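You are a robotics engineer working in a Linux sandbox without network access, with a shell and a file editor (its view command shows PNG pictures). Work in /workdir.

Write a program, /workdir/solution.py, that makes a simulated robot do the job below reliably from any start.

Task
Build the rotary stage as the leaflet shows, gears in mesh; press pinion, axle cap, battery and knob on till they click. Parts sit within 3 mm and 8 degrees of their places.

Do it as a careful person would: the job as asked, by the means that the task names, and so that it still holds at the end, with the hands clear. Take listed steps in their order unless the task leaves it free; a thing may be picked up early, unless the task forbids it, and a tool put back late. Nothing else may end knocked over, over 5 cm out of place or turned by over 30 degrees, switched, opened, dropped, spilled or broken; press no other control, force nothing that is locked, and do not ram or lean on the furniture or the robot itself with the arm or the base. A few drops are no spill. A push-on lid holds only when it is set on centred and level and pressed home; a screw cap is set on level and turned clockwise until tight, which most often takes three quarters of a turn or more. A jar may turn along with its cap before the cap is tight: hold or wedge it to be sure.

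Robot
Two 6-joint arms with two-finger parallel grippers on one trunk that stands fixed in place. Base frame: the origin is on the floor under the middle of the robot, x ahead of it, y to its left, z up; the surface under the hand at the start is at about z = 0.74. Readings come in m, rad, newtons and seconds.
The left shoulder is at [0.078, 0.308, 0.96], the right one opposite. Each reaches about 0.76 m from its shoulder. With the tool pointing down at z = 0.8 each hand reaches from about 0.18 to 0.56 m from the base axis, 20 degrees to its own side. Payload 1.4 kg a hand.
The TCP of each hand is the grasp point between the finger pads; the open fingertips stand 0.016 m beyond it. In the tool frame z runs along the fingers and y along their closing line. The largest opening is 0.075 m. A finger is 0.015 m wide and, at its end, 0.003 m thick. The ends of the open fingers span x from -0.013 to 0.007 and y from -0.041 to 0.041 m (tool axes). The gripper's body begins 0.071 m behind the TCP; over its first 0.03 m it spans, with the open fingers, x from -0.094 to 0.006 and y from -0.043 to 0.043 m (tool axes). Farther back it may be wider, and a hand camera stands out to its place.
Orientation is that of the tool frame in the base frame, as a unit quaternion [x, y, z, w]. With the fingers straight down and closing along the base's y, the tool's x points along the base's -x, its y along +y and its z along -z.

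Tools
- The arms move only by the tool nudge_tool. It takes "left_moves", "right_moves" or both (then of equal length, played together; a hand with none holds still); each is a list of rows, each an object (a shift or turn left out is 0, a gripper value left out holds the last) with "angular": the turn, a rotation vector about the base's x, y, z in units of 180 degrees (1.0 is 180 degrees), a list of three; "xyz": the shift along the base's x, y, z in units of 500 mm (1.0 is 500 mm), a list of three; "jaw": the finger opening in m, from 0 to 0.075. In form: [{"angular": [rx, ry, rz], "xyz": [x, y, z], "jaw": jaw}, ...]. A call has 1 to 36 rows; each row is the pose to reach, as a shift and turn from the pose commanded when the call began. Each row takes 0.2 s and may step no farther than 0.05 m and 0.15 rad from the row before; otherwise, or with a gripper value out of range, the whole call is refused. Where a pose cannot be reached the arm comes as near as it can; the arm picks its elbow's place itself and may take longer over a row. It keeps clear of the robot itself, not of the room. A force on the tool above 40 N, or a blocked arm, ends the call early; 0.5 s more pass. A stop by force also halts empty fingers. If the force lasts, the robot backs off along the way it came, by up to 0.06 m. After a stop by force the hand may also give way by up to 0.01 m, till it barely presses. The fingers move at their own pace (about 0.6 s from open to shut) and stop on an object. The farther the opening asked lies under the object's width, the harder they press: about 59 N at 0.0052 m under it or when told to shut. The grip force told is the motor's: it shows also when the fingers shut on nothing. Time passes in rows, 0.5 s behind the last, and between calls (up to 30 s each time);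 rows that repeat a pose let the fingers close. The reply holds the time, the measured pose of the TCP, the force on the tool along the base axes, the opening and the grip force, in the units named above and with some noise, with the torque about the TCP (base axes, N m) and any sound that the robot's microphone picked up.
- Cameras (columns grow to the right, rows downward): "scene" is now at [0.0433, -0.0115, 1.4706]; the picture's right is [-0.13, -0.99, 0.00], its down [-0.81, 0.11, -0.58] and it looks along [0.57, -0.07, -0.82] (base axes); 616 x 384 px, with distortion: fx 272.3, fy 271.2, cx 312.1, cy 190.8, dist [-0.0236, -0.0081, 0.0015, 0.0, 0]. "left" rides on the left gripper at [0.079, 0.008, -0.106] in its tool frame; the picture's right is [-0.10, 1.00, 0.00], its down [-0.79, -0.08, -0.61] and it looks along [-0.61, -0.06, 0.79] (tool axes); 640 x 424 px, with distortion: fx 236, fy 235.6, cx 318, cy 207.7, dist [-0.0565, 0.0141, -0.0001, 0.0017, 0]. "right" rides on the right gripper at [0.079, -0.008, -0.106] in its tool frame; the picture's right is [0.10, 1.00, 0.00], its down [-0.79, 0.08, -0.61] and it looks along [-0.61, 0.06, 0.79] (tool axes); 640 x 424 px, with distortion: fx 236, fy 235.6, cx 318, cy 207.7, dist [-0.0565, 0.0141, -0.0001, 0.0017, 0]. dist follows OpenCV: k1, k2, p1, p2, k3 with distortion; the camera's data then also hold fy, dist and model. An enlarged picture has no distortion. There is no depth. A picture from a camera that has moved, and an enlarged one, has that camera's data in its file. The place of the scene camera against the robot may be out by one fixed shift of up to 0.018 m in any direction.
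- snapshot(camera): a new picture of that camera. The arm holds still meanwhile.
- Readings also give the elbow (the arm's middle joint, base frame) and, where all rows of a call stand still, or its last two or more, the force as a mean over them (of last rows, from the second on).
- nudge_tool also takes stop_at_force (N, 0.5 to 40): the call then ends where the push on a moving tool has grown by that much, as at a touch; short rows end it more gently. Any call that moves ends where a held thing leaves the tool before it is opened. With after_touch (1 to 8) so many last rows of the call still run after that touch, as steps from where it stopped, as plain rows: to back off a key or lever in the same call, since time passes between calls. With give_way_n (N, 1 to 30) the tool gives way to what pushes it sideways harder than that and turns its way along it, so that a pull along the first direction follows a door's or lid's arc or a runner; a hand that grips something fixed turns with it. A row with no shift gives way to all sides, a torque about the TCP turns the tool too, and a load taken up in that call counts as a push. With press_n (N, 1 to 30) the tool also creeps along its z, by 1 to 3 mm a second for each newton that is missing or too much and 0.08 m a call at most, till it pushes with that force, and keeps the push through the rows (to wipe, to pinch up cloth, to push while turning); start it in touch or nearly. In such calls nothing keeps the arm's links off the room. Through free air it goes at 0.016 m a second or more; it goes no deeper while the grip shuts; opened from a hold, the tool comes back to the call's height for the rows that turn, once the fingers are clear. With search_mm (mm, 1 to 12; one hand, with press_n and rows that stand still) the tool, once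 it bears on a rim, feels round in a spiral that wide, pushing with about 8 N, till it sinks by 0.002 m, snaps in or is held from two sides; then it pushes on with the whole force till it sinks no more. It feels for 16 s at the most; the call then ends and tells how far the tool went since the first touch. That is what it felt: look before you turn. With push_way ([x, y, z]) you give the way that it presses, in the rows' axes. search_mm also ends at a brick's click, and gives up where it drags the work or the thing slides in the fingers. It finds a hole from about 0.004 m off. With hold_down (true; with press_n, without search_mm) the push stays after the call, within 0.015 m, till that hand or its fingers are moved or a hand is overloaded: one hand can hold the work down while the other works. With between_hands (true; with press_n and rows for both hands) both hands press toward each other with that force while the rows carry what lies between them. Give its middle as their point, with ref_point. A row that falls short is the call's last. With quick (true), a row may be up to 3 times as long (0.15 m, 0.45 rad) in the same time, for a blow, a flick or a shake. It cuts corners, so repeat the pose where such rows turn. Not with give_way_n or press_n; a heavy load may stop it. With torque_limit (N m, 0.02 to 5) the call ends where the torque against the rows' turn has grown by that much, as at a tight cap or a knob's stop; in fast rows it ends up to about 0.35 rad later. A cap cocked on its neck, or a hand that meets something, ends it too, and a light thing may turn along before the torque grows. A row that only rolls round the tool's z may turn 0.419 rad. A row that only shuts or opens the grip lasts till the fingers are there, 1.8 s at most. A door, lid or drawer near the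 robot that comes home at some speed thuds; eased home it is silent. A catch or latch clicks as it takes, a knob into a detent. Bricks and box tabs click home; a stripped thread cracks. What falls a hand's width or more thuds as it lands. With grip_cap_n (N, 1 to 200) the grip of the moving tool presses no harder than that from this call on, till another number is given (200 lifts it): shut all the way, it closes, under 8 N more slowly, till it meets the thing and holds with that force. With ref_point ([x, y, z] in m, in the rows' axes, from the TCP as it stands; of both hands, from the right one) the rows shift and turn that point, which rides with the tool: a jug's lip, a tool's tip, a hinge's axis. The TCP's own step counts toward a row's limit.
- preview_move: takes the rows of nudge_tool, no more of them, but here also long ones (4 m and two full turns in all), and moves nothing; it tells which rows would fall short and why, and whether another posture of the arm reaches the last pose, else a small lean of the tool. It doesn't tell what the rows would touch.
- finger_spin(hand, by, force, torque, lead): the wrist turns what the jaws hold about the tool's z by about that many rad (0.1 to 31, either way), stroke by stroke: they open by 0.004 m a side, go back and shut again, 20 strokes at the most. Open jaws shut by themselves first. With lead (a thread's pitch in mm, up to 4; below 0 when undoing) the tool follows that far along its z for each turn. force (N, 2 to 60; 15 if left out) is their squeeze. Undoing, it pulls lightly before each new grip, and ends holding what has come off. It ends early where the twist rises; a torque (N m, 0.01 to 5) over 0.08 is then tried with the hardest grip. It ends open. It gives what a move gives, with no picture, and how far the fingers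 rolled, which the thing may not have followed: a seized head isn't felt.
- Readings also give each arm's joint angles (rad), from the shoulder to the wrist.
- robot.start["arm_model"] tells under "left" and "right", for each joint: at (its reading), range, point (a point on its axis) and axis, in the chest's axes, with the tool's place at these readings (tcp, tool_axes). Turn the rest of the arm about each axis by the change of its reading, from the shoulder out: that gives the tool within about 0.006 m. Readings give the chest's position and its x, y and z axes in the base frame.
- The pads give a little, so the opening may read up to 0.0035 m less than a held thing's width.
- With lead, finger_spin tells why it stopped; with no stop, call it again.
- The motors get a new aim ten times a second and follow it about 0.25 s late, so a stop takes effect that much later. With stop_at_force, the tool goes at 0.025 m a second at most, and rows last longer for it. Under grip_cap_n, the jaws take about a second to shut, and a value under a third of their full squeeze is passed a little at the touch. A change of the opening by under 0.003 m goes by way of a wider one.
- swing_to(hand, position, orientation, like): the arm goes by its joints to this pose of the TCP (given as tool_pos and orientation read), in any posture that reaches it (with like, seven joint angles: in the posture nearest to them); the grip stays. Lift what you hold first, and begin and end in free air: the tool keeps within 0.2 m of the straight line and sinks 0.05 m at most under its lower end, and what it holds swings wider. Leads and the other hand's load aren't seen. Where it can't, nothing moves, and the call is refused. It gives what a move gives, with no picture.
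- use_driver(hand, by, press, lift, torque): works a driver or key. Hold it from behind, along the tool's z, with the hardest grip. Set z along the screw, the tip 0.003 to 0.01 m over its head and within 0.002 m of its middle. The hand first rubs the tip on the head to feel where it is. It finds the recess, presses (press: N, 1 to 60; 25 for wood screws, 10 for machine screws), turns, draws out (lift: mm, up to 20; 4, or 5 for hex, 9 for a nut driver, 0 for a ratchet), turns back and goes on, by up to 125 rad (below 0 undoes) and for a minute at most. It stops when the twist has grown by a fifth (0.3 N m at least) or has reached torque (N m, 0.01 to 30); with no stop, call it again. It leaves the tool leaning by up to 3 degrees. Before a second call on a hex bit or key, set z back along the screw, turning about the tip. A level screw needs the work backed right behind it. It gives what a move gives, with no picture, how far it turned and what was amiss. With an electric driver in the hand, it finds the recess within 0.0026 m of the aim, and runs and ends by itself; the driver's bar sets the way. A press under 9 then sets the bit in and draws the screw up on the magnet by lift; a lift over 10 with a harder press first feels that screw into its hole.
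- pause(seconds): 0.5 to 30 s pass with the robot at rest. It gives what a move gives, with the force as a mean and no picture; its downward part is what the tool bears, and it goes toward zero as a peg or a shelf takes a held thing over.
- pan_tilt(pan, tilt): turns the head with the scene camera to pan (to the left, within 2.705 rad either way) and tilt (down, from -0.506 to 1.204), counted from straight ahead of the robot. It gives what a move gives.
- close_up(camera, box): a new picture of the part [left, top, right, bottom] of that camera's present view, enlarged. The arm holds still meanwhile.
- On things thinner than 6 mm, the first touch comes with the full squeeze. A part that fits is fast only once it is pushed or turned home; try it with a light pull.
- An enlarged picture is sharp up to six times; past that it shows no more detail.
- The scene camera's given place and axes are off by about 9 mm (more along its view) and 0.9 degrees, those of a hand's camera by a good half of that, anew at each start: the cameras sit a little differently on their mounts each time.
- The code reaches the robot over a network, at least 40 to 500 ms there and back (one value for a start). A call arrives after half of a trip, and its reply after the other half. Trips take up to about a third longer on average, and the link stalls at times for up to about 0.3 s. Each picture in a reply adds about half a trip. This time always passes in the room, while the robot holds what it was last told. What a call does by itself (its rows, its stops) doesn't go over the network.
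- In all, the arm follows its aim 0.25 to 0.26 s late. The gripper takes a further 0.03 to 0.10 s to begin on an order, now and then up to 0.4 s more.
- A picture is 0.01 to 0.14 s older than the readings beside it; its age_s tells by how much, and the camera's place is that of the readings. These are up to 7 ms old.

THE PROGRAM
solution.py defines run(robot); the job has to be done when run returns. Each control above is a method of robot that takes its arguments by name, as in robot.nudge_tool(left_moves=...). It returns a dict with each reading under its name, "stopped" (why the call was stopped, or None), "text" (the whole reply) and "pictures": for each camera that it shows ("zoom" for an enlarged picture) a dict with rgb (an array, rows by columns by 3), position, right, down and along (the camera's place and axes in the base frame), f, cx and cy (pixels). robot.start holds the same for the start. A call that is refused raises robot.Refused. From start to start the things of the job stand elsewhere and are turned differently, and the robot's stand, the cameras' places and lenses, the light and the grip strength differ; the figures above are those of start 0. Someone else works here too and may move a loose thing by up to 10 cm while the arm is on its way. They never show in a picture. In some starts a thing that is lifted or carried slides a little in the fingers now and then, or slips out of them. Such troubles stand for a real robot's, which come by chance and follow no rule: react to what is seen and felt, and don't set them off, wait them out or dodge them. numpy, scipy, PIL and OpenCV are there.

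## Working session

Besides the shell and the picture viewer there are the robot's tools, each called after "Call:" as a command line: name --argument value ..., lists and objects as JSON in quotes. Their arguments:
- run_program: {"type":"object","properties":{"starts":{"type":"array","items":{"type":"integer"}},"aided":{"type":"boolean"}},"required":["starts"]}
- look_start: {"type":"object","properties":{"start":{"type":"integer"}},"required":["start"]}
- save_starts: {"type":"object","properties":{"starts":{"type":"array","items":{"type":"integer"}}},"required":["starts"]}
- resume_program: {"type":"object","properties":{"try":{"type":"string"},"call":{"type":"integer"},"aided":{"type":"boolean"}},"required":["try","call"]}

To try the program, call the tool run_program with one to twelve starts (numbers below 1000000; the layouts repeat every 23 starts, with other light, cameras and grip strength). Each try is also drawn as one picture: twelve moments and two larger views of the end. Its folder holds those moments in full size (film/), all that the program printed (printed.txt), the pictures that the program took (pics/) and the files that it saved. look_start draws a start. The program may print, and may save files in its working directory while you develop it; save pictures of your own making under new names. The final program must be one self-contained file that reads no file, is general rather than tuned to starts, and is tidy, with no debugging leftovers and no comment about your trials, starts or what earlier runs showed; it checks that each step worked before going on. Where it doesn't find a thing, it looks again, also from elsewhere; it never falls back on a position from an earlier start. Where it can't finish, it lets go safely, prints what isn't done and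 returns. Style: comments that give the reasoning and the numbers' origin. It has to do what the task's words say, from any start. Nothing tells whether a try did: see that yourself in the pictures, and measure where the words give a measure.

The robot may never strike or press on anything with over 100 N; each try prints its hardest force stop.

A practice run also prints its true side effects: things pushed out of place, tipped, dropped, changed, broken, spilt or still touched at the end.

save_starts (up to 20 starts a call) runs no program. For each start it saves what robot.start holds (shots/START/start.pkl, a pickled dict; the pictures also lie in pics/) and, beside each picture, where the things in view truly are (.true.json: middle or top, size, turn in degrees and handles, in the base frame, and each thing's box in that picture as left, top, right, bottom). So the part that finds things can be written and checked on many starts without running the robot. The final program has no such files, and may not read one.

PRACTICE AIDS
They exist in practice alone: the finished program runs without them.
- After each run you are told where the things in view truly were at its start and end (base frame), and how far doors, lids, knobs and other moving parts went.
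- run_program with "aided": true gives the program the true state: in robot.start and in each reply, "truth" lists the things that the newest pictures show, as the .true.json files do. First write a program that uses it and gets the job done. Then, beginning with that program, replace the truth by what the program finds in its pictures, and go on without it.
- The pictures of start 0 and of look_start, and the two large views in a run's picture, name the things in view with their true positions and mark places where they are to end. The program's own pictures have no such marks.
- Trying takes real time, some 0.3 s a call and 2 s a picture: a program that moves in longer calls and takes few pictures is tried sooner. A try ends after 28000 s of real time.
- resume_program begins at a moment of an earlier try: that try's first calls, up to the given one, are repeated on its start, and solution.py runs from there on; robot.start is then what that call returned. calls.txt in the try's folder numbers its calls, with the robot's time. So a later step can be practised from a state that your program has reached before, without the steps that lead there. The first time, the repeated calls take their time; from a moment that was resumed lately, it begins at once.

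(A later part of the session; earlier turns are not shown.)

```bash
cd /workdir && cat src/f_scene.py src/g_task.py
```

```text
# ---------------------------------------------------------------- finding things on the table

# The stretch of table that belongs to this job, in the base's frame: the leaflet stands behind it,
# and other work lies to both sides.
NEAR, FAR = np.array([-560, -235]), np.array([560, 275])
HUES = {"red": (-20, 12), "orange": (12, 30), "yellow": (30, 70), "green": (90, 170), "blue": (205, 250)}


def silhouette(view, solids, frame):
    mask = np.zeros(view.size[::-1], np.uint8)
    for solid in solids:
        pixels = view.pixels(carry(inverse(view.camera) @ frame, solid.corners))
        cv2.fillConvexPoly(mask, cv2.convexHull(np.round(16 * np.clip(pixels, -4e3, 4e3)).astype(np.int32)), 1, shift=4)
    return mask


class Paints:
    """Which pixels of a view have which of the kit's colours. The grey table serves as white."""

    def __init__(self, view):
        self.view = view
        table = np.stack([*np.meshgrid(*np.linspace(NEAR, FAR, 60).T), np.full((60, 60), TABLE)], -1)
        pixels = view.pixels(carry(inverse(view.camera), table[np.abs(table[..., :2]).max(-1) > 110]))
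        pixels = pixels[view.holds(pixels, 0)]
        grey = np.median(view.colours(pixels[None])[0] if len(pixels) else view.rgb[0], 0)
        hue, depth, light = cv2.split(cv2.cvtColor(view.rgb / np.maximum(grey, 1), cv2.COLOR_RGB2HSV))
        self.masks = {name: (np.abs(wrap(hue - (low + high) / 2)) < (high - low) / 2) * np.clip(depth / 0.15 - 1.5, 0, 1)
                      for name, (low, high) in HUES.items()}
        self.masks[DARK] = (depth < 0.4) * np.clip((0.68 - light) / 0.15, 0, 1)

    def matches(self, kind, postures, things):
        """Yields (score, pose) wherever one of the postures fills its silhouette and no more with the
        kind's paint. The silhouettes of the things already known count neither for nor against.
        """
        view, free = self.view, np.ones(self.view.size[::-1], np.float32)
        for solids, frame in things:
            free[cv2.dilate(silhouette(view, solids, frame), np.ones((3, 3))) > 0] = 0
        mask = (self.masks[kind.paint] * free).astype(np.float32)
        corners = np.vstack([solid.corners for solid in kind.painted])
        middle, scale = corners.mean(0), view.f / np.linalg.norm(self.on_plane(view.size / 2, 0) - view.camera[:3, 3])
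        size = scale * np.sqrt(np.prod(np.sort(np.ptp(corners, axis=0))[1:]))
        blobs = cv2.GaussianBlur(mask, (0, 0), size / 4) - cv2.GaussianBlur(mask, (0, 0), size / 2)
        peaks = np.argwhere((blobs > 0.06) & (blobs == cv2.dilate(blobs, np.ones((int(size / 4) * 2 + 1,) * 2))))
        for pixel, posture in itertools.product(peaks[:, ::-1], postures):
            inner = carry(posture, middle)
            frame = pose(self.on_plane(pixel, inner[2]) - inner) @ posture
            if not (np.all(frame[:2, 3] > NEAR) and np.all(frame[:2, 3] < FAR)):
                continue
            inside = silhouette(view, kind.painted, frame)
            ring = cv2.dilate(inside, np.ones((2 * int(3 * scale) + 3,) * 2))
            x, y, width, height = cv2.boundingRect(ring)
            reach = int(max(width, height) / 3)
            box = np.s_[y:y + height + 2 * reach, x:x + width + 2 * reach]
            if min(x, y) == 0 or np.any((x + width, y + height) >= view.size):
                continue

            def share(shape):
                shape = shape[y:y + height, x:x + width].astype(np.float32)
                painted, counted = (cv2.matchTemplate(np.pad(image, reach)[box], shape, cv2.TM_CCORR) for image in (mask, free))
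                return painted / (0.75 * counted + 0.25 * shape.sum())

            _, score, _, best = cv2.minMaxLoc(share(inside) - share(ring - inside))
            yield score, pose(self.on_plane(pixel + best - reach, inner[2]) - inner) @ posture

    def on_plane(self, pixel, height):
        camera = self.view.camera
        ray = camera[:3, :3] @ self.view.rays(pixel)
        return camera[:3, 3] + ray * (height - camera[2, 3]) / min(ray[2], -0.05)


def around(view, things, place):
    """Those of the things that stand near enough to a place to hide it, in the camera's frame."""
    return [(solids, inverse(view.camera) @ frame) for solids, frame in things
            if np.linalg.norm(frame[:2, 3] - place[:2]) < 200]


def fit_part(view, kind, frames, others, reach, height_doubt):
    """The best fit of a part within reach (mm) of any of the poses, as (share of its outline, pose).

    It may slide and turn on what it lies on; its height is known to within height_doubt.
    """
    back, best = inverse(view.camera), (0.0, frames[0])
    weights = doubt((30, 30, height_doubt), (0.4, 0.4, 30 if kind.period or lean(frames[0]) > 5 else 0.1), back[:3, :3])
    for _, begin in sweep(view, kind.solids, [back @ frame for frame in frames], reach, others, 1.5, keep=3):
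        prior = view.camera @ begin
        prior[2, 3] = frames[0][2, 3]
        fit = Fit([view], kind.solids, back @ prior, weights, carry(back, prior[:3, 3]), (3, 2, 1.2, 0.7), others, begin, 1.0)
        if fit.share > best[0] and fit.found > 20:
            best = fit.share, view.camera @ fit.frame
    return best


def turns_of(kind, frame, span=36):
    """The pose in all turns that look different, within a span of degrees."""
    span = min(span, kind.period)
    return [turned(frame, UP * yaw, carry(frame, kind.middle)) for yaw in (np.arange(-span / 2, span / 2, min(9, span / 6)) if span else [0])]


def spot(kind, paints, things):
    """The pose of a part of this kind that is not among the things, or None.

    Its paint shows where to look; of those places, the one at which its edges fit best is taken.
    """
    level = TABLE + 20 * (kind.name == "platter")
    postures = [upright(0, 0, level, yaw) for yaw in (range(0, 180, 15) if kind.name == "battery" else [0])]
    matches = sorted(((score, frame, paint.view) for paint in paints for score, frame in paint.matches(kind, postures, things)),
                     key=lambda match: -match[0])
    tried, best = [], (1.15, None)
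    for score, frame, view in matches:
        if score < 0.35 or score + 0.9 < best[0] or len(tried) > 5:
            break
        if all(np.linalg.norm(frame[:3, 3] - other[:3, 3]) > 12 for other in tried):
            tried.append(frame)
            others = view.blind + around(view, [(BASE, np.eye(4)), *things], frame[:3, 3])
            trials = turns_of(kind, frame, 36 if kind.name == "battery" else 180)
            share, frame = fit_part(view, kind, trials, others, 4 + kind.radius / 4, view.height_doubt)
            if share > 0.6 and score + share > best[0]:
                best = score + share, frame
    return best[1]


class Head:
    """The scene camera. Its pose is taken from the base, so what it finds comes out in the base's frame."""

    def __init__(self, link):
        self.link, self.camera, self.robot_frame = link, None, None

    def look(self, points, margin):
        view = self.link.picture("scene", self.camera, np.atleast_2d(points), margin)
        view.camera, view.height_doubt = self.camera, 0.7
        return view

    def bright_squares(self, view):
        """Guesses at the base's pose in the robot's frame: 200 mm squares that are lighter on all sides."""
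        grid, guesses = np.arange(-130, 131) * 5.0, []
        for yaw in range(0, 90, 5):
            plane = upright(500, 0, BENCH - TABLE, yaw)
            points = carry(plane, np.stack([*np.meshgrid(grid, grid), np.zeros((len(grid),) * 2)], -1))
            pixels = view.pixels(carry(inverse(view.camera), points))
            light = np.log(view.colours(pixels).min(-1) + 10) * view.holds(pixels, 0)
            # Strips 160 x 15 mm, centred 10 mm within and 15 mm beyond each side.
            sides = [np.roll(strip, 18 * way, axis) - np.roll(strip, 23 * way, axis) for way in (1, -1)
                     for axis, strip in enumerate((cv2.blur(light, (33, 3)), cv2.blur(light, (3, 33))))]
            score = np.min(sides, 0) * (np.hypot(points[..., 0] - 500, points[..., 1]) < 480)
            best = np.unravel_index(score.argmax(), score.shape)
            guesses.append((score[best], upright(*points[best], yaw)))
        guesses.sort(key=lambda guess: -guess[0])
        return [frame for k, (_, frame) in enumerate(guesses)
                if all(np.linalg.norm(frame[:3, 3] - other[:3, 3]) > 60 for _, other in guesses[:k])][:2]

    def find_base(self, things):
        """Finds the base, turning the head if need be, and from it the poses of camera and robot."""
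        if self.camera is not None:
            prior = inverse(self.camera)
            fit = Fit([self.look(np.zeros(3), 135)], BASE, prior, doubt(1, 0.2), prior[:3, 3], (2, 1.5),
                      [(solids, prior @ frame) for solids, frame in things])
            if fit.share > 0.7 and np.linalg.norm(fit.frame[:3, 3] - prior[:3, 3]) < 1.5:
                return
        pan, tilt = self.link.reply["head pan, tilt"]
        for look in ((pan, tilt), (0.0, 1.0), (0.5, 0.9), (-0.5, 0.9)):
            if look != (pan, tilt):
                self.link.act("pan_tilt", pan=look[0], tilt=look[1])
            whole = self.link.enlarge("scene", np.zeros(2), math.inf)
            for guess in self.bright_squares(whole):
                view = self.link.picture("scene", whole.camera, guess[None, :3, 3], 135)
                fits = []
                for quarter in range(0, 360, 90):
                    prior = inverse(view.camera) @ guess @ upright(0, 0, 0, quarter)
                    others = [(solids, prior @ frame) for solids, frame in things]
                    _, begin = sweep(view, BASE, [prior @ upright(0, 0, 0, yaw) for yaw in (-4, -2, 0, 2, 4)], 15, others)[0]
                    weights = doubt(20, (1.5, 1.5, 5), prior[:3, :3])
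                    fits.append(Fit([view], BASE, prior, weights, prior[:3, 3], (6, 4, 2, 1.5), others, begin))
                fit = max(fits, key=lambda fit: fit.share)
                note("base", [round(float(fit.share), 2) for fit in fits])  #DBG
                if fit.share > 0.65:
                    base = view.camera @ fit.frame
                    self.camera = inverse(fit.frame)
                    self.robot_frame = inverse(upright(*base[:3, 3], heading(base[:3, 0])))
                    return
        raise Trouble("the base is nowhere to be seen")

    def tiles(self):
        """Four pictures that together show this job's stretch of the table."""
        size = (FAR - NEAR) / 2
        return [self.look([(*xy, TABLE) for xy in oblong(*size, at)], 45) for at in oblong(*size, (NEAR + FAR) / 2)]


# ---------------------------------------------------------------- the job

HIGHEST_THING = 58.0  # the platter's top on the finished stage
SQUEEZE = 8.0  # asking for this much under a part's width gives the full grip
TRIES = 7

# Large parts are sought first, so that small ones of the same colour aren't seen in them.
SEARCH_ORDER = ("platter", "gear", "battery", "idler", "pinion", "post", "post", "post", "knob", "bush", "cap", "motor")
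MATES = {"idler": "pinion", "gear": "idler"}


def raised(frame, by):
    return pose(UP * by) @ frame


class Job:
    def __init__(self, robot):
        self.link = Link(robot)
        self.head, self.hands = Head(self.link), [Hand(self.link, side) for side in SHOULDERS]
        self.parts, self.taught, self.parked, self.robot_frame = [], set(), set(), None
        self.failed = []  # (hand, tool pose) wherever the present step went wrong

    def things(self, but=None):
        return [(part.kind.solids, part.frame) for part in self.parts if part is not but]

    def loose(self, name):
        return [part for part in self.parts if part.kind.name == name and not part.seated]

    # Getting about

    def cruise(self, hand, goal):
        """A height of the TCP at which camera and load pass 20 mm over everything, at either end."""
        points = gripper_points(40)
        if hand.part:
            points = np.vstack([points, carry(hand.held, hand.part.kind.corners - 9 * UP)])
        return HIGHEST_THING + 20 - min((points @ tool[2, :3]).min() for tool in (hand.tool, goal))

    def travel(self, hand, goal, jaw=None):
        for other in self.hands:
            if other is not hand:
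                self.park(other)
        self.parked.discard(hand)
        hand.travel(goal, self.cruise(hand, goal), jaw)

    def park(self, hand):
        """Swings a hand out to its own side, high up, out of the other's way and the head's view."""
        if hand not in self.parked:
            outward = 55 if hand.side == "left" else -55
            goal = hand.shoulder @ pose(290 * toward(outward) + 40 * UP, tool_turn(outward, 10))
            hand.travel(goal, self.cruise(hand, goal))
            self.parked.add(hand)

    def teach(self, hand):
        """Shows a hand the base from three postures, from which it learns how its joints are off."""
        bearing = heading(-hand.shoulder[:3, 3])
        for roll, tilt, height in ((0, 15, 170), (45, 30, 130), (-45, 0, 130)):
            goal = pose(UP * height + 30 * toward(bearing), tool_turn(bearing + roll, tilt))
            while hand.angles_for(goal)[2] < 35:
                goal = pose(-10 * toward(bearing)) @ goal
            self.travel(hand, goal, jaw=75)
            if not roll:
                hand.find_fingers()
            hand.find_base(hand.look([(*xy, 0) for xy in oblong(200, 200)], 25), self.things(), np.zeros(3))
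        note(hand.side, "taught", hand.state[:18], "mount", hand.mount[:3, 3] - hand.given_mount[:3, 3])  #DBG
        self.taught.add(hand)

    # Finding

    def survey(self):
        """Finds the base and every loose part anew, since someone may have moved them."""
        for hand in self.hands:
            self.park(hand)
        self.parts = [part for part in self.parts if part.seated]
        self.head.find_base(self.things())
        if self.robot_frame is None or np.linalg.norm(self.head.robot_frame[:2, 3] - self.robot_frame[:2, 3]) > 25:
            self.robot_frame, self.taught = self.head.robot_frame, set()
            for hand in self.hands:
                hand.stand(self.robot_frame)
        self.search(self.head.tiles())

    def search(self, views):
        """Seeks in the views all parts that are not yet known."""
        paints, wanted = [Paints(view) for view in views], list(SEARCH_ORDER)
        for part in self.parts:
            wanted.remove(part.kind.name)
        for name in wanted:
            frame = spot(KINDS[name], paints, self.things())
            if frame is not None:
                self.parts.append(Part(KINDS[name], frame))
            else:  #DBG
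                note("  not found:", name)  #DBG
        survey_note(self)  #DBG

    def locate(self, hand, part, reach):
        """Finds a part anew with the hand's camera, within reach (mm) of where it was thought to be."""
        kind = part.kind
        view = hand.look(part.middle, max(kind.radius, kind.height / 2) + reach + 4)
        others = view.blind + around(view, [(BASE, np.eye(4)), *self.things(part)], part.middle)
        share, found = fit_part(view, kind, turns_of(kind, part.frame, 36 * (reach > 10)), others, reach, view.height_doubt)
        note("  locate", kind.name, f"{share:.2f}", "moved", found[:3, 3] - part.frame[:3, 3], "yaw", round(heading(found[:3, 0]), 1))  #DBG
        if share < 0.55:
            raise Trouble(f"the {hand.side} camera doesn't show the {kind.name} where it was")
        part.frame = upright(*found[:3, 3], heading(found[:3, 0]))

    # Picking

    def plan(self, part, seat):
        beneath = [(REST, part.frame)] if part.kind.name == "platter" else []
        planner = Planner(self.hands, part.kind, [(BASE, np.eye(4)), (DECK, self.robot_frame), *self.things(part)], self.failed)
        return planner.first_move(part.frame, seat, beneath)

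    def pick(self, part, seat, move):
        """Picks a part up and gives the move that it was gripped for, planned anew from close by."""
        kind, hand = part.kind, None
        for _ in range(3):
            if move.cost >= IMPOSSIBLE:
                raise Trouble(f"no hand can grip the {kind.name}")
            if move.hand is hand:
                break
            hand = move.hand
            if hand not in self.taught:
                self.teach(hand)
            over = hand.within_reach(raised(part.frame @ move.grip, kind.height - min(kind.lows) + 30))
            self.travel(hand, over, move.width + PICK_ROOM + 10)
            self.locate(hand, part, 25)
            move = self.plan(part, seat)
        else:
            raise Trouble(f"neither hand is sure to reach the {kind.name}")
        note(kind.name, hand.side, f"tilt {180 - lean(move.grip):.0f} cost {move.cost:.1f} goal", move.goal[:3, 3], "angles", hand.angles_for(part.frame @ move.grip))  #DBG
        over = raised(part.frame @ move.grip, kind.height - carry(move.grip, TIP)[2] + 6)
        if np.linalg.norm(spin_of(inverse(hand.tool) @ over)) > 25:
            self.travel(hand, over, move.width + PICK_ROOM)
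        else:
            hand.move(raised(over, 12), over, jaw=move.width + PICK_ROOM)
        for attempt in range(4):
            self.locate(hand, part, 7)
            goal = part.frame @ move.grip
            miss = goal[:3, 3] - hand.tool[:3, 3]
            note("  miss", miss, "push", hand.push)  #DBG
            if attempt and np.linalg.norm(miss[:2]) < 1.8 and abs(miss[2]) < 1.2:
                break
            if hand.move(pose(miss * (1, 1, 0)) @ hand.tool, goal, stride=8) or hand.push > 12:
                raise Trouble(f"the fingers met something on their way to the {kind.name}")
        if np.linalg.norm(miss[:2]) > 5 or abs(miss[2]) > 4:
            raise Trouble(f"the {hand.side} arm falls short of the {kind.name}")
        hand.set_jaw(move.width - SQUEEZE)
        hand.part, hand.held, hand.width = part, inverse(hand.tool) @ part.frame, move.width
        hand.held[1, 3] = 0  # the pads have pushed the part to their middle
        note("  gripped", round(hand.opening, 1), hand.told("finger_force"))  #DBG
        hand.check_grip()
        hand.shift(25 * UP, stride=10)
        hand.check_grip()
        return move

    # Fitting

    def sight(self, hand, seat, learn=True):
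        """The held part's pose in the base's frame, from one picture of both."""
        hand.check_grip()
        if hand.part.kind.name == "platter":
            return self.sight_from_head(hand)
        view = hand.look([seat[:3, 3], seat[:3, 3] * (1, 1, 0)], 75)
        return hand.find_base(view, self.things(hand.part), seat[:3, 3], learn) @ hand.held

    def sight_from_head(self, hand):
        """The platter hides the base from the hand that holds it, so the head looks in its place."""
        tool, solids = hand.tool, hand.part.kind.solids
        view = self.head.look((tool @ hand.held)[:3, 3], 110)
        back = inverse(view.camera)
        prior, others = back @ tool @ hand.held, [(ARM_END, back @ tool)]
        weights = doubt((6, 6, 1.5), (0.3, 0.3, 1), back[:3, :3])
        fits = [Fit([view], solids, prior, weights, prior[:3, 3], (3, 2, 1.2), others, begin, 1.0)
                for _, begin in sweep(view, solids, [prior], 10, others, 1.5)]
        note("  head", [(round(fit.share, 2), fit.found, (view.camera @ fit.frame - tool @ hand.held)[:3, 3]) for fit in fits])  #DBG
        if fits and fits[0].share > 0.5 and fits[0].found > 150:
            hand.state[hand.LOCAL][3:] += (view.camera @ fits[0].frame - tool @ hand.held)[:3, 3]
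        return hand.tool @ hand.held

    def in_mesh(self, kind, seat):
        """A gear's seat, turned by as much as its mate stands off the leaflet's turn, the other way."""
        if kind.name not in MATES:
            return seat
        mate = next(part for part in self.parts if part.kind.name == MATES[kind.name])
        off = wrap(heading(mate.frame[:3, 0]) - heading(dict(STEPS)[mate.kind.name][:3, 0]), mate.kind.period)
        note("  mate off", round(off, 1))  #DBG
        return seat @ upright(0, 0, 0, -off * kind.period / mate.kind.period)

    def insert(self, hand, seat):
        """Lines the part up over its seat and lowers it. Tells whether it went all the way."""
        kind = hand.part.kind

        def aim(height):
            return raised(seat, height) @ inverse(hand.held)

        def off(learn=False):
            now = self.sight(hand, seat, learn)
            note("  at", now[:3, 3] - seat[:3, 3], "turn", spin_of(now[:3, :3] @ seat[:3, :3].T), "F", hand.told("ft_force"), "w", round(hand.opening, 1), extra(self.link.reply))  #DBG
            truth_note(self, hand.part, now)  #DBG
            return now[:3, 3] - seat[:3, 3]

        miss = off(learn=True)
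        for gap in (9, 3.5, 3.5, 3.5):
            hand.move(aim(kind.entry + gap), stride=8)
            miss = off(learn=hand.push < 4)
            if miss[2] < kind.entry + 7 and np.linalg.norm(miss[:2]) < 1.4:
                break
        # The arm yields about 1 mm a newton, so a part that lands on the rim bears on it only lightly.
        hand.move(aim(kind.entry - 3.5), stride=3)
        radii = [0, 2.5, 3, 4, 4.5]
        for _ in range(9):
            miss = off()
            if np.linalg.norm(miss[:2]) > 6:
                break
            if miss[2] < (4 if kind.clicks else 2.2):
                return np.linalg.norm(miss[:2]) < 3.5
            if hand.push < 2.5:
                hand.shift(-UP * (miss[2] + 4 if miss[2] < kind.entry - 2 else 3), stride=4, stop_at_force=12)
            elif radii:
                self.feel(hand, miss, radii.pop(0))
            else:
                break
        return False

    def feel(self, hand, miss, radius):
        """Slides a part that is caught toward its seat and round it, pushing with about 4 N.

        A harder push would swing the wrist and take the part farther off. Teeth and corners are
        also turned a little to and fro.
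        """
        kind, tool = hand.part.kind, hand.tool
        middle, foot = np.r_[-miss[:2], 0.7 * (hand.push - 4)], (tool @ hand.held)[:3, 3]
        twist = kind.period / 4 if kind.name in MATES else 2 * (kind.period == 180)
        ring = [pose(middle + radius * toward(angle)) @ turned(tool, UP * twist * toward(angle)[1], foot)
                for angle in range(0, 361, 36) if radius]
        hand.move(pose(middle) @ tool, *ring, pose(middle) @ tool, stride=3)

    def press(self, hand, clicks):
        """Presses down, a few newtons more each time, till there are more clicks than those given."""
        for _ in range(9):
            if self.link.clicks > clicks or hand.push > 30 or hand.shift(-4 * UP, stride=2):
                break
            note("  press", hand.told("ft_force"), extra(self.link.reply))  #DBG
        return self.link.clicks > clicks

    def ease(self, hand):
        """Takes the push off, so that the arm doesn't spring when the fingers open."""
        for _ in range(5):
            if hand.push < 4:
                break
            hand.shift(UP * hand.push * 0.6)

    def fit(self, move):
        """Fits the part in hand. A gear whose teeth land on its mate's is tried in other turns."""
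        hand, part, clicks = move.hand, move.hand.part, self.link.clicks
        kind, goal = part.kind, self.in_mesh(part.kind, move.goal)
        for share in (0, 0.2, -0.2, 0.4, -0.4):
            seat = goal @ upright(0, 0, 0, share * kind.period * (kind.name in MATES))
            over = raised(seat, kind.entry + 22) @ inverse(hand.held)
            if share:
                hand.move(over, stride=8)
            else:
                self.travel(hand, over)
            hand.see_load()
            if self.insert(hand, seat):
                break
            hand.shift(UP * (over[2, 3] - hand.tool[2, 3] + hand.push), stride=8)
        else:
            raise Trouble(f"the {kind.name} doesn't go into its seat")
        if kind.clicks and not self.press(hand, clicks):
            raise Trouble(f"the {kind.name} doesn't click")
        self.ease(hand)
        self.let_go(hand, seat, RELEASE_ROOM)
        self.inspect(hand, part)
        part.seated = True

    def let_go(self, hand, frame, room):
        part, hand.part = hand.part, None
        part.frame = frame
        hand.set_jaw(hand.width + room)
        hand.shift(UP * (carry(frame, part.kind.corners)[:, 2].max() + 14 - carry(hand.tool, TIP)[2]), stride=10)

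    def inspect(self, hand, part):
        """Checks that a part sits down on its seat, and notes how the gears are turned."""
        seat = part.frame
        if part.kind.name == "platter":
            self.park(hand)
            view = self.head.look(seat[:3, 3], 110)
        else:
            view = hand.look([seat[:3, 3], seat[:3, 3] * (1, 1, 0)], 75)
            hand.find_base(view, self.things(), seat[:3, 3])
        back = inverse(view.camera)

        def fit_at_seat(part):
            # The seat holds it sideways, so where the picture shows it tells its height.
            prior, others = back @ part.frame, view.blind + around(view, [(BASE, np.eye(4)), *self.things(part)], part.middle)
            weights = doubt((0.25, 0.25, 6), (0.7, 0.7, 8 if part.kind.period else 0.1), back[:3, :3])
            return max((Fit([view], part.kind.solids, prior, weights, prior[:3, 3], (2.5, 1.5, 0.8), others, back @ begin, 1.0)
                        for begin in turns_of(part.kind, part.frame, 36 * (part.kind.period < 180))), key=lambda fit: fit.share)

        for other in self.parts:
            if other is part or (other.seated and other.kind.name in MATES.values()):
                fit = fit_at_seat(other)
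                found = view.camera @ fit.frame
                note("  inspect", other.kind.name, f"{fit.share:.2f}", fit.found, found[:3, 3] - other.frame[:3, 3], spin_of(found[:3, :3] @ other.frame[:3, :3].T))  #DBG
                truth_note(self, other, other.frame)  #DBG
                if other is part and (fit.share < 0.5 or np.linalg.norm(found[:3, 3] - seat[:3, 3]) > 2.6):
                    raise Trouble(f"the {part.kind.name} doesn't sit on its seat")
                if fit.share > 0.7 and fit.found > 60:
                    other.frame = upright(*other.frame[:3, 3], heading(found[:3, 0]))

    def set_down(self, hand, goal):
        self.travel(hand, raised(goal, 25) @ inverse(hand.held))
        hand.see_load()
        hand.move(raised(goal, 6) @ inverse(hand.held), stride=8)
        for _ in range(8):
            if hand.push > 4 or hand.shift(-2.5 * UP):
                break
        self.let_go(hand, goal, PICK_ROOM)

    def empty_hands(self):
        """Puts a part that is still held back where it came from, or opens fingers that hold none."""
        for hand in self.hands:
            try:
                if hand.part:
                    hand.check_grip()
                    self.set_down(hand, hand.part.frame)
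            except Trouble:
                hand.part = None
                hand.set_jaw(max(hand.opening, hand.width) + RELEASE_ROOM)

    def step(self, name, seat):
        """Brings one part to its seat, by way of a new grip on the table if need be."""
        self.failed = []
        for _ in range(TRIES):
            try:
                self.survey()
                choices = [(self.plan(part, seat), part) for part in self.loose(name)]
                if not choices:
                    raise Trouble(f"the {name} is not to be seen")
                move, part = min(choices, key=lambda choice: choice[0].cost)
                move = self.pick(part, seat, move)
                if move.goal[2, 3] > TABLE:
                    return self.fit(move)
                self.set_down(move.hand, move.goal)
            except Trouble as trouble:
                print(f"{trouble}; looking again")
                note("TROUBLE", trouble, extra(self.link.reply))  #DBG
                self.failed += [(hand, hand.tool) for hand in self.hands if hand not in self.parked]
                self.empty_hands()
        raise Trouble(f"gave up on the {name}")


def run(robot):
    robot = spy(robot)  #DBG
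    job, done = Job(robot), 0
    try:
        for name, seat in STEPS:
            job.step(name, seat)
            done += 1
    except Trouble as trouble:
        print(f"{trouble}. Not fitted: {', '.join(name for name, _ in STEPS[done:])}")
    else:
        print("The rotary stage is built.")
    for hand in job.hands:
        try:
            job.park(hand)
        except Trouble as trouble:
            print(trouble)
```

```bash
cd /workdir && cat dev/tail0.py dev/build.sh dev/show.py dev/plan_test.py dev/det_test.py dev/common.py; cat runs/012_start64/notes.txt | cut -c1-220 | tail -150
```

```text
# ---- development only
import pickle, traceback, time
np.set_printoptions(precision=1, suppress=True, linewidth=200)
NAMES={'roller post':'post','brass bush':'bush','gear motor':'motor','yellow idler gear':'idler','blue drive gear':'gear','stage platter':'platter','red pinion':'pinion','axle cap':'cap','stage battery':'battery','speed knob':'knob'}
DEV=dict(n=0,log=[],truth={},notes=open('notes.txt','w'),W=None,reply=None)
def note(*a):
    if a!=('',): print(f"[{DEV['n']}]",*a,file=DEV['notes'],flush=True)
def extra(r):
    keys=('t:','left_','right_','chest','head pan','left joints','right joints','stops so far','truth')
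    return ' / '.join(l for l in r['text'].split('\n') if l and not l.startswith(keys))[:200]
def true_of(name,at):
    c=[t for t in DEV.get('seen',[]) if NAMES.get(t['name'])==name]
    if c and DEV['W'] is not None:
        return min(c,key=lambda t:np.linalg.norm(carry(DEV['W'],1e3*np.array(t['centre']))-at))
def truth_note(job,part,now):
    t=true_of(part.kind.name,now[:3,3])
    if t:
        p=carry(DEV['W'],1e3*np.array(t['centre']));p[2]=1e3*t['foot_top_z'][0]-752+9*(part.kind.name=='platter')
        note('      truth-est',p-now[:3,3],'tilt',t['tilt'],'yaw',round(wrap(t['yaw']+heading(DEV['W'][:3,0])),1))
def survey_note(job):
    now=[(p.kind.name,p.frame) for p in job.parts if not p.seated];old=DEV.get('old')
    for n,f in now:
        if old is None or min([np.linalg.norm(f[:3,3]-g[:3,3]) for m,g in old if m==n],default=99)>8: note('  survey',n,f[:3,3],'yaw',round(heading(f[:3,0])),'lean',round(lean(f)))
    DEV['old']=now;dump()
class Spy:
    def __init__(s,robot): s.robot=robot;s.start=robot.start;s.Refused=robot.Refused;DEV['log'].append(('start',{},s.slim(robot.start)))
    def slim(s,r): return {k:({c:{a:b for a,b in p.items() if a!='rgb'} for c,p in v.items()} if k=='pictures' else v) for k,v in r.items() if k!='text'}
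    def __getattr__(s,name):
        def call(**k):
            if DEV['n']>DEV.get('cap',800): raise RuntimeError('call cap')
            r=getattr(s.robot,name)(**k);DEV['n']+=1;DEV['log'].append((name,k,s.slim(r)))
            if r.get('pictures') and 'truth' in r: DEV['seen']=r['truth']
            if r.get('heard') or r.get('stopped') or any('out of reach' in key for key in r): note('   !!',name,extra(r))
            return r
        return call
def spy(robot):
    for t in robot.start.get('truth',[]):
        if t['name']=='stage base': DEV['W']=inverse(upright(t['centre'][0]*1e3,t['centre'][1]*1e3,752,t['yaw']))
    return Spy(robot)
_fit=Fit.__init__
def _keep(self,views,solids,prior,weights,pivot,reaches,others=(),begin=None,step=1.5):
    _fit(self,views,solids,prior,weights,pivot,reaches,others,begin,step)
    if hasattr(self,'marks'):
        DEV.setdefault('fits',[]).append(dict(n=getattr(views[0],'n',DEV['n']),frame=self.frame,prior=prior,share=self.share,found=self.found,pts=carry(self.frame,self.marks[:,:3]).astype(np.float32),good=self.good,kind=next((k for k,v in SHAPES.items() if v is solids),'base' if solids is BASE else 'other')))
Fit.__init__=_keep
_view=View.__init__
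def _v(self,p):
    for v in DEV.get('live',[]): DEV['cams'][v.n]=v.camera
    _view(self,p);self.n=DEV['n'];DEV['live']=DEV.get('live',[])[-4:]+[self];DEV.setdefault('cams',{})[self.n]=self.camera
View.__init__=_v
def dump(): pickle.dump(dict(log=DEV['log'],fits=DEV.get('fits',[]),cams={**DEV.get('cams',{}),**{v.n:v.camera for v in DEV.get('live',[])}},W=DEV['W']),open('log.pkl','wb'))
_run=run
def run(robot):
    try: _run(robot)
    except Exception:
        note(traceback.format_exc());print(traceback.format_exc()[-600:])
    dump()
#!/bin/bash
# usage: build.sh tailfile...   (dev build)
cd /workdir; cat src/*.py dev/tail0.py "$@" > solution.py; python3 -m py_compile solution.py && wc -l solution.py
"""show.py RUN cols width n... : pictures of calls with the best fit drawn (green good, red not)"""
from common import *
def load(run):
    d=glob.glob(f'/workdir/runs/{run}*')[0];L=pickle.load(open(d+'/log.pkl','rb'))
    files=[f for f in sorted(glob.glob(d+'/pics/*.png'),key=lambda f:int(os.path.basename(f).split('_')[0])) if '/000_' not in f]
    it=iter(files);FILES[d]={n:[next(it,None) for c in r['pictures']] for n,(name,k,r) in enumerate(L['log']) if n and r.get('pictures')}
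    return d,L
FILES={}
def view_of(d,n):
    f=FILES[d][n][0];j=json.load(open(f[:-4]+'.json'));j['rgb']=cv2.imread(f)[...,::-1].copy();return j
def overlay(d,L,n,gamma=.8,scale=2):
    j=view_of(d,n);v=View(j);im=cv2.resize((255*(j['rgb'][...,::-1]/255.)**gamma).astype(np.uint8),None,fx=scale,fy=scale,interpolation=cv2.INTER_CUBIC)
    F=[f for f in L['fits'] if f['n']==n];txt=str(n)
    for kind in {f['kind'] for f in F}:
        f=max([f for f in F if f['kind']==kind],key=lambda f:f['share']);txt+=f" {kind} {f['share']:.2f}"
        for p,g in zip(v.pixels(f['pts']),f['good']): cv2.circle(im,tuple(np.round((p+.5)*scale-.5).astype(int)),2,(0,255,0) if g else (255,0,255),-1)
    cv2.putText(im,txt,(8,40),0,1.4,(0,0,255),3);return im
if __name__=='__main__':
    d,L=load(sys.argv[1]);mont([overlay(d,L,int(n)) for n in sys.argv[4:]],'/workdir/pics/m.png',int(sys.argv[2]),int(sys.argv[3]))
from common import *
import time
NAMES={'roller post':'post','brass bush':'bush','gear motor':'motor','yellow idler gear':'idler','blue drive gear':'gear','stage platter':'platter','red pinion':'pinion','axle cap':'cap','stage battery':'battery','speed knob':'knob'}
class R: pass
def world(s):
    r=R();r.start=pickle.load(open(f'../shots/{s}/start.pkl','rb'));T=json.load(open(f'../shots/{s}/pics/000_scene.true.json'))['things']
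    b=[t for t in T if t['name']=='stage base'][0];W=inverse(upright(b['centre'][0]*1e3,b['centre'][1]*1e3,752,b['yaw']))
    link=Link(r);hands=[Hand(link,s) for s in SHOULDERS]
    for h in hands: h.stand(W)
    parts=[Part(KINDS[NAMES[t['name']]],W@upright(t['centre'][0]*1e3,t['centre'][1]*1e3,760 if 'platter' in t['name'] else 740,t['yaw'])) for t in T if t['name'] in NAMES]
    return hands,parts,W
if __name__=='__main__':
  for s in map(int,sys.argv[1:]):
    hands,parts,W=world(s);out=[];t0=time.time()
    for name,seat in STEPS:
        c=[p for p in parts if p.kind.name==name and not p.seated]
        if not c: out.append(name+' ?');continue
        p=c[0];things=[(BASE,np.eye(4)),(DECK,W)]+[(q.kind.solids,q.frame) for q in parts if q is not p]
        txt=name
        for k in range(2):
            m=Planner(hands,p.kind,things).first_move(p.frame,seat,[(REST,p.frame)] if name=='platter' else ())
            txt+=f' {m.hand.side[0]}{180-lean(m.grip):.0f}:{min(m.cost,99):.1f}';p.frame=m.goal
            if m.goal[2,3]>TABLE: break
        p.seated=True;out.append(txt)
    print(s,f'{time.time()-t0:.0f}s',' | '.join(out))
from show import *
import time
NAMES={'roller post':'post','brass bush':'bush','gear motor':'motor','yellow idler gear':'idler','blue drive gear':'gear','stage platter':'platter','red pinion':'pinion','axle cap':'cap','stage battery':'battery','speed knob':'knob'}
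np.set_printoptions(precision=0)
for dd in sorted(glob.glob('/workdir/runs/00[89]_*')):
    d,L=load(os.path.basename(dd));info=L['log'][-1][2];W=info['W'];cam=info['camera'];t0=time.time()
    V=[];T={}
    for n in (5,6,7,8):
        v=View(view_of(d,n));v.camera=cam;v.height_doubt=.7;V.append(Paints(v))
        for t in L['log'][n][2]['truth']: T[t['name']+str(t['centre'])]=t
    things=[];out=[]
    for name in SEARCH_ORDER:
        k=KINDS[name];g=spot(k,V,things)
        if g is None: out.append(name+' MISSING');continue
        things.append((k.solids,g))
        t=min([t for t in T.values() if NAMES.get(t['name'])==name],key=lambda t:np.linalg.norm(carry(W,1e3*np.array(t['centre']))-g[:3,3]))
        c=carry(W,1e3*np.array(t['centre']))
        ye=wrap(heading(g[:3,0])-t['yaw']-heading(W[:3,0])-dict(pinion=7.2,idler=15).get(name,0),k.period) if k.period else 0
        out.append(f"{name[:3]} {np.linalg.norm((g[:3,3]-c)[:2]):.0f}"+(f" y{ye:.0f}" if ye else ''))
    ghosts=[n for n in KINDS if spot(KINDS[n],V,things) is not None]
    print(dd[-2:],f'{time.time()-t0:.0f}s',' | '.join(out),ghosts)
import sys,glob,pickle,json,os
src=''.join(open(f).read() for f in sorted(glob.glob('/workdir/src/*.py')))
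exec(compile(src,'src_all','exec'))
sys.path.insert(0,'/workdir/dev')
from mont import mont
np.set_printoptions(precision=2,suppress=True,linewidth=190)
def draw(view,items,scale=1,others=()):
    im=cv2.resize(view.rgb[...,::-1].astype(np.uint8),None,fx=scale,fy=scale,interpolation=cv2.INTER_CUBIC)
    for solids,frame,col in items:
        e=Edges(view,solids,frame,others,step=.7)
        for p in e.pixels: cv2.circle(im,tuple(np.round((p+.5)*scale-.5).astype(int)),0,col,-1)
    return im
[644]   at [-0.8  0.6 13. ] turn [ 0.5  1.1 -0.9] F [-1.9 -0.1  4.1] w 22.9 
[644]       truth-est [-14.2   0.4  -4. ] tilt 90 yaw 179.0
[646]   at [-1.   0.5 13.1] turn [ 0.8  1.2 -0.6] F [-5.9 -3.1  3.4] w 22.9 
[646]       truth-est [-14.   -0.5  -4.1] tilt 91 yaw 179.0
[649]   at [-0.5  0.4 13. ] turn [ 0.6  1.4 -0.5] F [-5.4 -1.5  3.1] w 22.9 
[649]       truth-est [-14.5  -0.4  -4. ] tilt 91 yaw 179.0
[652]   at [ 0.2 -0.2 13.1] turn [ 0.8  1.5 -0.5] F [-6.3 -2.6  3.1] w 22.9 
[652]       truth-est [-14.2   0.2  -4.1] tilt 91 yaw 179.0
[656]   load 0.68 slid [-0.2  0.1  0.3] turn [-0.2  0.3 -0.3]
[657]   at [ 1.5  3.3 36.3] turn [ 0.1 -0.1 -0.1] F [-5.2 -3.2 -0.7] w 22.9 
[657]       truth-est [-14.5  -0.3  -3.3] tilt 90 yaw 179.0
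[659]   at [ 1.7 -3.9 13. ] turn [-0.2 -0.4  0.1] F [ 6.3  1.5 -1.8] w 22.9 
[659]       truth-est [-13.7  -0.1  -3. ] tilt 90 yaw 179.0
[661]   at [-2.5  1.6 17.2] turn [0.9 0.1 0.3] F [ 1.5 -0.6  0.2] w 22.9 
[661]       truth-est [-13.5  -0.6  -3.2] tilt 91 yaw -180.0
[663]   at [-1.3 -1.8 12.3] turn [ 0.3 -0.1 -0. ] F [2.2 0.3 0.9] w 22.9 
[663]       truth-est [-13.7  -0.2  -3.3] tilt 90 yaw 179.0
[665]   at [-1.9 -0.2 14.5] turn [ 0.  -0.2 -0. ] F [-8.3 -3.1 -0.2] w 22.9 
[665]       truth-est [-14.1   0.2  -3.5] tilt 90 yaw 179.0
[667]   at [-1.5 -1.3 12.4] turn [ 0.1  0.5 -0.1] F [-1.3 -0.8  7.4] w 22.9 
[667]       truth-est [-13.5   0.3  -3.4] tilt 90 yaw 179.0
[669]   at [-1.6 -1.3 12.4] turn [ 0.1  0.5 -0.1] F [4.  1.1 4.8] w 22.9 
[669]       truth-est [-14.4   0.3  -3.4] tilt 90 yaw 179.0
[671]   at [-0.6  1.1 12.3] turn [ 0.   0.4 -0.2] F [-5.8 -2.1  1.8] w 22.9 
[671]       truth-est [-14.4  -0.1  -3.3] tilt 90 yaw 179.0
[673]   at [-0.6  1.1 12.3] turn [ 0.   0.4 -0.2] F [2.9 0.9 6.6] w 22.9 
[673]       truth-est [-14.4  -0.1  -3.3] tilt 90 yaw 179.0
[675]   at [-0.   0.7 12.6] turn [ 0.4  0.7 -0. ] F [-6.3 -2.3  2.2] w 22.9 
[675]       truth-est [-14.    0.3  -3.6] tilt 90 yaw 179.0
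[677]   at [-0.1  0.7 12.5] turn [0.4 0.7 0. ] F [-2.9 -1.3  6.5] w 22.9 
[677]       truth-est [-13.9   0.3  -3.5] tilt 90 yaw 179.0
[680]   at [-0.2  0.9 12.6] turn [ 0.5  0.9 -0.1] F [-5.  -2.3  3.6] w 22.9 
[680]       truth-est [-13.8   0.1  -3.6] tilt 91 yaw 179.0
[683]   at [-0.3  1.  12.7] turn [ 0.8  1.2 -0.1] F [-5.5 -2.7  4.9] w 22.9 
[683]       truth-est [-13.7  -0.   -3.7] tilt 91 yaw 179.0
[687]   load 0.71 slid [-0.1  0.1  0. ] turn [-0.3  0.8 -0. ]
[688]   at [ 0.7  2.3 35.6] turn [ 0.5 -0.8 -0. ] F [-4.1 -2.4 -0.9] w 22.9 
[688]       truth-est [-13.7  -0.3  -3.6] tilt 91 yaw 179.0
[690]   at [ 1.2 -1.4 19.1] turn [ 0.2 -0.7  0. ] F [ 0.6 -0.1  0. ] w 22.9 
[690]       truth-est [-14.2  -0.6  -3.1] tilt 91 yaw 179.0
[692]   at [-1.1 -1.1 12.5] turn [ 0.1 -0.2  0.1] F [-3.5 -1.1 -0.8] w 22.9 
[692]       truth-est [-13.9   0.1  -3.5] tilt 90 yaw 179.0
[694]   at [-1.2 -1.1 12.6] turn [0.2 0.1 0.1] F [4.5 1.6 1.8] w 22.9 
[694]       truth-est [-13.8   0.1  -3.6] tilt 90 yaw 179.0
[696]   at [-1.2 -1.1 12.6] turn [0.3 0.1 0.1] F [2.5 0.9 0.3] w 22.9 
[696]       truth-est [-13.8   0.1  -3.6] tilt 90 yaw 179.0
[698]   at [-1.3 -1.  12.5] turn [0.2 0.1 0. ] F [-3.2 -1.7  5.6] w 22.9 
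[698]       truth-est [-13.7   0.   -3.5] tilt 90 yaw 179.0
[700]   at [-1.3 -0.9 12.5] turn [ 0.1  0.1 -0. ] F [-6.1 -3.1  2.9] w 22.9 
[700]       truth-est [-13.7  -0.1  -3.5] tilt 90 yaw 179.0
[702]   at [-1.4  0.3 12.8] turn [-0.1  1.  -0.3] F [-5.7 -2.8  3. ] w 22.9 
[702]       truth-est [-13.6  -0.3  -3.8] tilt 90 yaw 179.0
[704]   at [-1.4  0.4 12.9] turn [ 0.   1.3 -0.1] F [-2.5 -1.5  5.1] w 22.9 
[704]       truth-est [-13.6   0.6  -3.9] tilt 90 yaw 179.0
[707]   at [ 0.2  0.9 13. ] turn [ 0.3  1.4 -0. ] F [-6.6 -1.4  2.5] w 22.9 
[707]       truth-est [-13.2   0.1  -4. ] tilt 91 yaw 179.0
[710]   at [ 0.1  1.  12.9] turn [ 0.2  1.3 -0.3] F [-5.3 -2.   4.8] w 22.9 
[710]       truth-est [-13.1   0.   -3.9] tilt 90 yaw 179.0
[714]   load 0.70 slid [ 0.5  0.  -0.2] turn [-0.1 -0.1 -0.1]
[715]   at [ 1.6  2.6 36. ] turn [ 0.3  0.1 -0.1] F [-6.9 -3.  -0.1] w 22.9 
[715]       truth-est [-14.6  -0.6  -3. ] tilt 91 yaw 179.0
[717]   at [ 0.1 -2.2 19. ] turn [ 0.1 -0.1  0.2] F [0.9 0.4 0.6] w 22.9 
[717]       truth-est [-14.1   0.2  -3. ] tilt 90 yaw -180.0
[719]   at [-0.6 -1.1 14. ] turn [ 0.2 -0.1  0.2] F [-3.5 -1.6  0.8] w 22.9 
[719]       truth-est [-14.4   0.1  -3. ] tilt 90 yaw -180.0
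[721]   at [-1.4  0.4 12.1] turn [-0.1 -0.1 -0.4] F [-4.3 -3.3  6.4] w 22.9 
[721]       truth-est [-14.6  -0.4  -3.1] tilt 90 yaw 179.0
[723]   at [-1.6  0.4 12.1] turn [ 0.  -0.1 -0.4] F [4.5 0.8 6.3] w 22.9 
[723]       truth-est [-14.4   0.6  -3.1] tilt 90 yaw 179.0
[725]   at [-1.6  0.5 12.4] turn [ 0.7  0.3 -0.6] F [2.8 0.3 4.8] w 22.9 
[725]       truth-est [-14.4   0.5  -3.4] tilt 91 yaw 179.0
[727]   at [-0.5 -0.6 12.3] turn [ 0.7  0.3 -0.2] F [-6.6 -1.9  1.8] w 22.9 
[727]       truth-est [-14.5  -0.4  -3.3] tilt 91 yaw 179.0
[729]   at [-0.6 -0.6 12.3] turn [ 0.7  0.4 -0.2] F [-3.6 -1.1  5.6] w 22.9 
[729]       truth-est [-14.4  -0.4  -3.3] tilt 91 yaw 179.0
[732]   at [-0.5 -0.3 12.4] turn [ 0.5  0.8 -0.3] F [-5.  -1.3  3.5] w 22.9 
[732]       truth-est [-14.5   0.3  -3.4] tilt 91 yaw 179.0
[735]   at [-0.3  0.9 12.5] turn [ 0.6  0.9 -0.2] F [-6.3 -2.4  3.4] w 22.9 
[735]       truth-est [-13.7   0.1  -3.5] tilt 91 yaw 179.0
[739]   load 0.65 slid [ 0.2 -0.  -0.1] turn [-0.   0.3 -0. ]
[740]   at [ 0.4  0.5 33. ] turn [ 0.2 -0.6 -0.1] F [ 3.8  1.3 -1.8] w 22.9 
[740]       truth-est [-14.4  -0.5  -3. ] tilt 91 yaw 179.0
[742]   at [ 0.9 -1.2 21.1] turn [ 0.4 -0.6 -0.1] F [ 0.2 -0.1  0.5] w 22.9 
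[742]       truth-est [-14.9   0.2  -3.1] tilt 91 yaw 179.0
[744]   at [-1.4 -1.5 12.3] turn [0.2 0.  0.1] F [-6.4 -2.9  0.1] w 22.9 
[744]       truth-est [-14.6  -0.5  -3.3] tilt 90 yaw 179.0
[746]   at [-1.9 -0.5 13.3] turn [0.4 0.1 0. ] F [-6.9 -2.9  0. ] w 22.9 
[746]       truth-est [-14.1  -0.5  -3.3] tilt 91 yaw 179.0
[748]   at [-1.7 -1.  12.3] turn [ 0.1 -0.   0. ] F [-4.3 -2.1 -0.1] w 22.9 
[748]       truth-est [-14.3   0.   -3.3] tilt 90 yaw 179.0
[750]   at [-1.7 -0.9 12.4] turn [-0.1  0.8 -0.3] F [4.  1.  8.7] w 22.9 
[750]       truth-est [-14.3  -0.1  -3.4] tilt 90 yaw 179.0
[752]   at [-1.8 -0.8 12.4] turn [-0.   0.8 -0.3] F [-0.9  0.5  2.7] w 22.9 
[752]       truth-est [-14.2  -0.2  -3.4] tilt 90 yaw 179.0
[754]   at [ 0.3  1.  12.4] turn [ 0.   0.9 -0.2] F [-5.3 -1.8  2.1] w 22.9 
[754]       truth-est [-14.3   0.   -3.4] tilt 90 yaw 179.0
[756]   at [ 0.3  1.  12.3] turn [-0.   0.9 -0.2] F [2.7 0.5 6.7] w 22.9 
[756]       truth-est [-14.3  -0.   -3.3] tilt 90 yaw 179.0
[758]   at [-0.   1.  12.4] turn [ 0.5  0.9 -0.2] F [1.2 1.  5.2] w 22.9 
[758]       truth-est [-14.    0.   -3.4] tilt 91 yaw 179.0
[761]   at [ 0.4  0.9 12.4] turn [ 0.6  0.8 -0. ] F [ 2.  -1.2  5.3] w 22.9 
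[761]       truth-est [-14.4   0.1  -3.4] tilt 91 yaw 179.0
[764]   at [ 2.5 -1.9 12.1] turn [ 0.1  0.4 -0.1] F [-1.8 -0.2  1.9] w 22.9 
[764]       truth-est [-14.5  -0.1  -3.1] tilt 90 yaw 179.0
[766]   at [ 2.5 -1.9 12.1] turn [ 0.1  0.4 -0.1] F [-4.7 -3.3  4.5] w 22.9 
[766]       truth-est [-14.5  -0.1  -3.1] tilt 90 yaw 179.0
[767] TROUBLE the battery doesn't go into its seat 
[771]   load 0.71 slid [-1.1 -0.4 -2.8] turn [0.4 5.3 0.4]
[786]   locate battery 0.71 moved [14.6 -0.9 11.2] yaw 154.9
[786] battery right tilt 20 cost 3.7 goal [ -60. -165.  -12.] angles [-1.8 43.4 76.3 48.4 17.8 68.2]
[788]   locate battery 0.75 moved [ 1.4  0.2 -0.3] yaw 154.7
[788]   miss [  0.6   1.7 -17.5] push 1.9
[790]   locate battery 0.64 moved [ 8.7 -4.  -3.2] yaw 154.7
[790]   miss [ 8.4 -4.  -3. ] push 1.0
[792]   locate battery 0.67 moved [ 1.3 -0.5 -0.3] yaw 154.8
[792]   miss [2.3 0.1 1.1] push -0.5
[794]   locate battery 0.66 moved [0.5 0.2 0.4] yaw 154.7
[794]   miss [ 0.2 -0.4  0.4] push -0.8
[795]   gripped 22.9 55.6
[797]    !! nudge_tool stopped in row 11 (right hand): the held thing left the tool; the commanded pose is now the measured one
[797] TROUBLE the right arm was stopped on its way: stopped in row 11 (right hand): the held thing left the tool; the commanded pose is now the measured one stopped in row 11 (right hand): the held thing left the tool; t
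[801] Traceback (most recent call last):
  File "solution.py", line 1608, in run
    try: _run(robot)
         ~~~~^^^^^^^
  File "solution.py", line 1542, in run
    job.step(name, seat)
    ~~~~~~~~^^^^^^^^^^^^
  File "solution.py", line 1520, in step
    self.survey()
    ~~~~~~~~~~~^^
  File "solution.py", line 1263, in survey
    self.search(self.head.tiles())
                ~~~~~~~~~~~~~~~^^
  File "solution.py", line 1182, in tiles
    return [self.look([(*xy, TABLE) for xy in oblong(*size, at)], 45) for at in oblong(*size, (NEAR + FAR) / 2)]
            ~~~~~~~~~^^^^^^^^^^^^^^^^^^^^^^^^^^^^^^^^^^^^^^^^^^^^^^^^
  File "solution.py", line 1126, in look
    view = self.link.picture("scene", self.camera, np.atleast_2d(points), margin)
  File "solution.py", line 599, in picture
    return self.enlarge(camera, (low + high) / 2, np.max((high - low) * (0.5, 0.78)))
           ~~~~~~~~~~~~^^^^^^^^^^^^^^^^^^^^^^^^^^^^^^^^^^^^^^^^^^^^^^^^^^^^^^^^^^^^^^
  File "solution.py", line 591, in enlarge
    return View(self.robot.close_up(camera=camera, box=box)["pictures"]["zoom"])
                ~~~~~~~~~~~~~~~~~~~^^^^^^^^^^^^^^^^^^^^^^^^
  File "solution.py", line 1584, in call
    if DEV['n']>DEV.get('cap',800): raise RuntimeError('call cap')
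                                    ^^^^^^^^^^^^^^^^^^^^^^^^^^^^^^
RuntimeError: call cap
```

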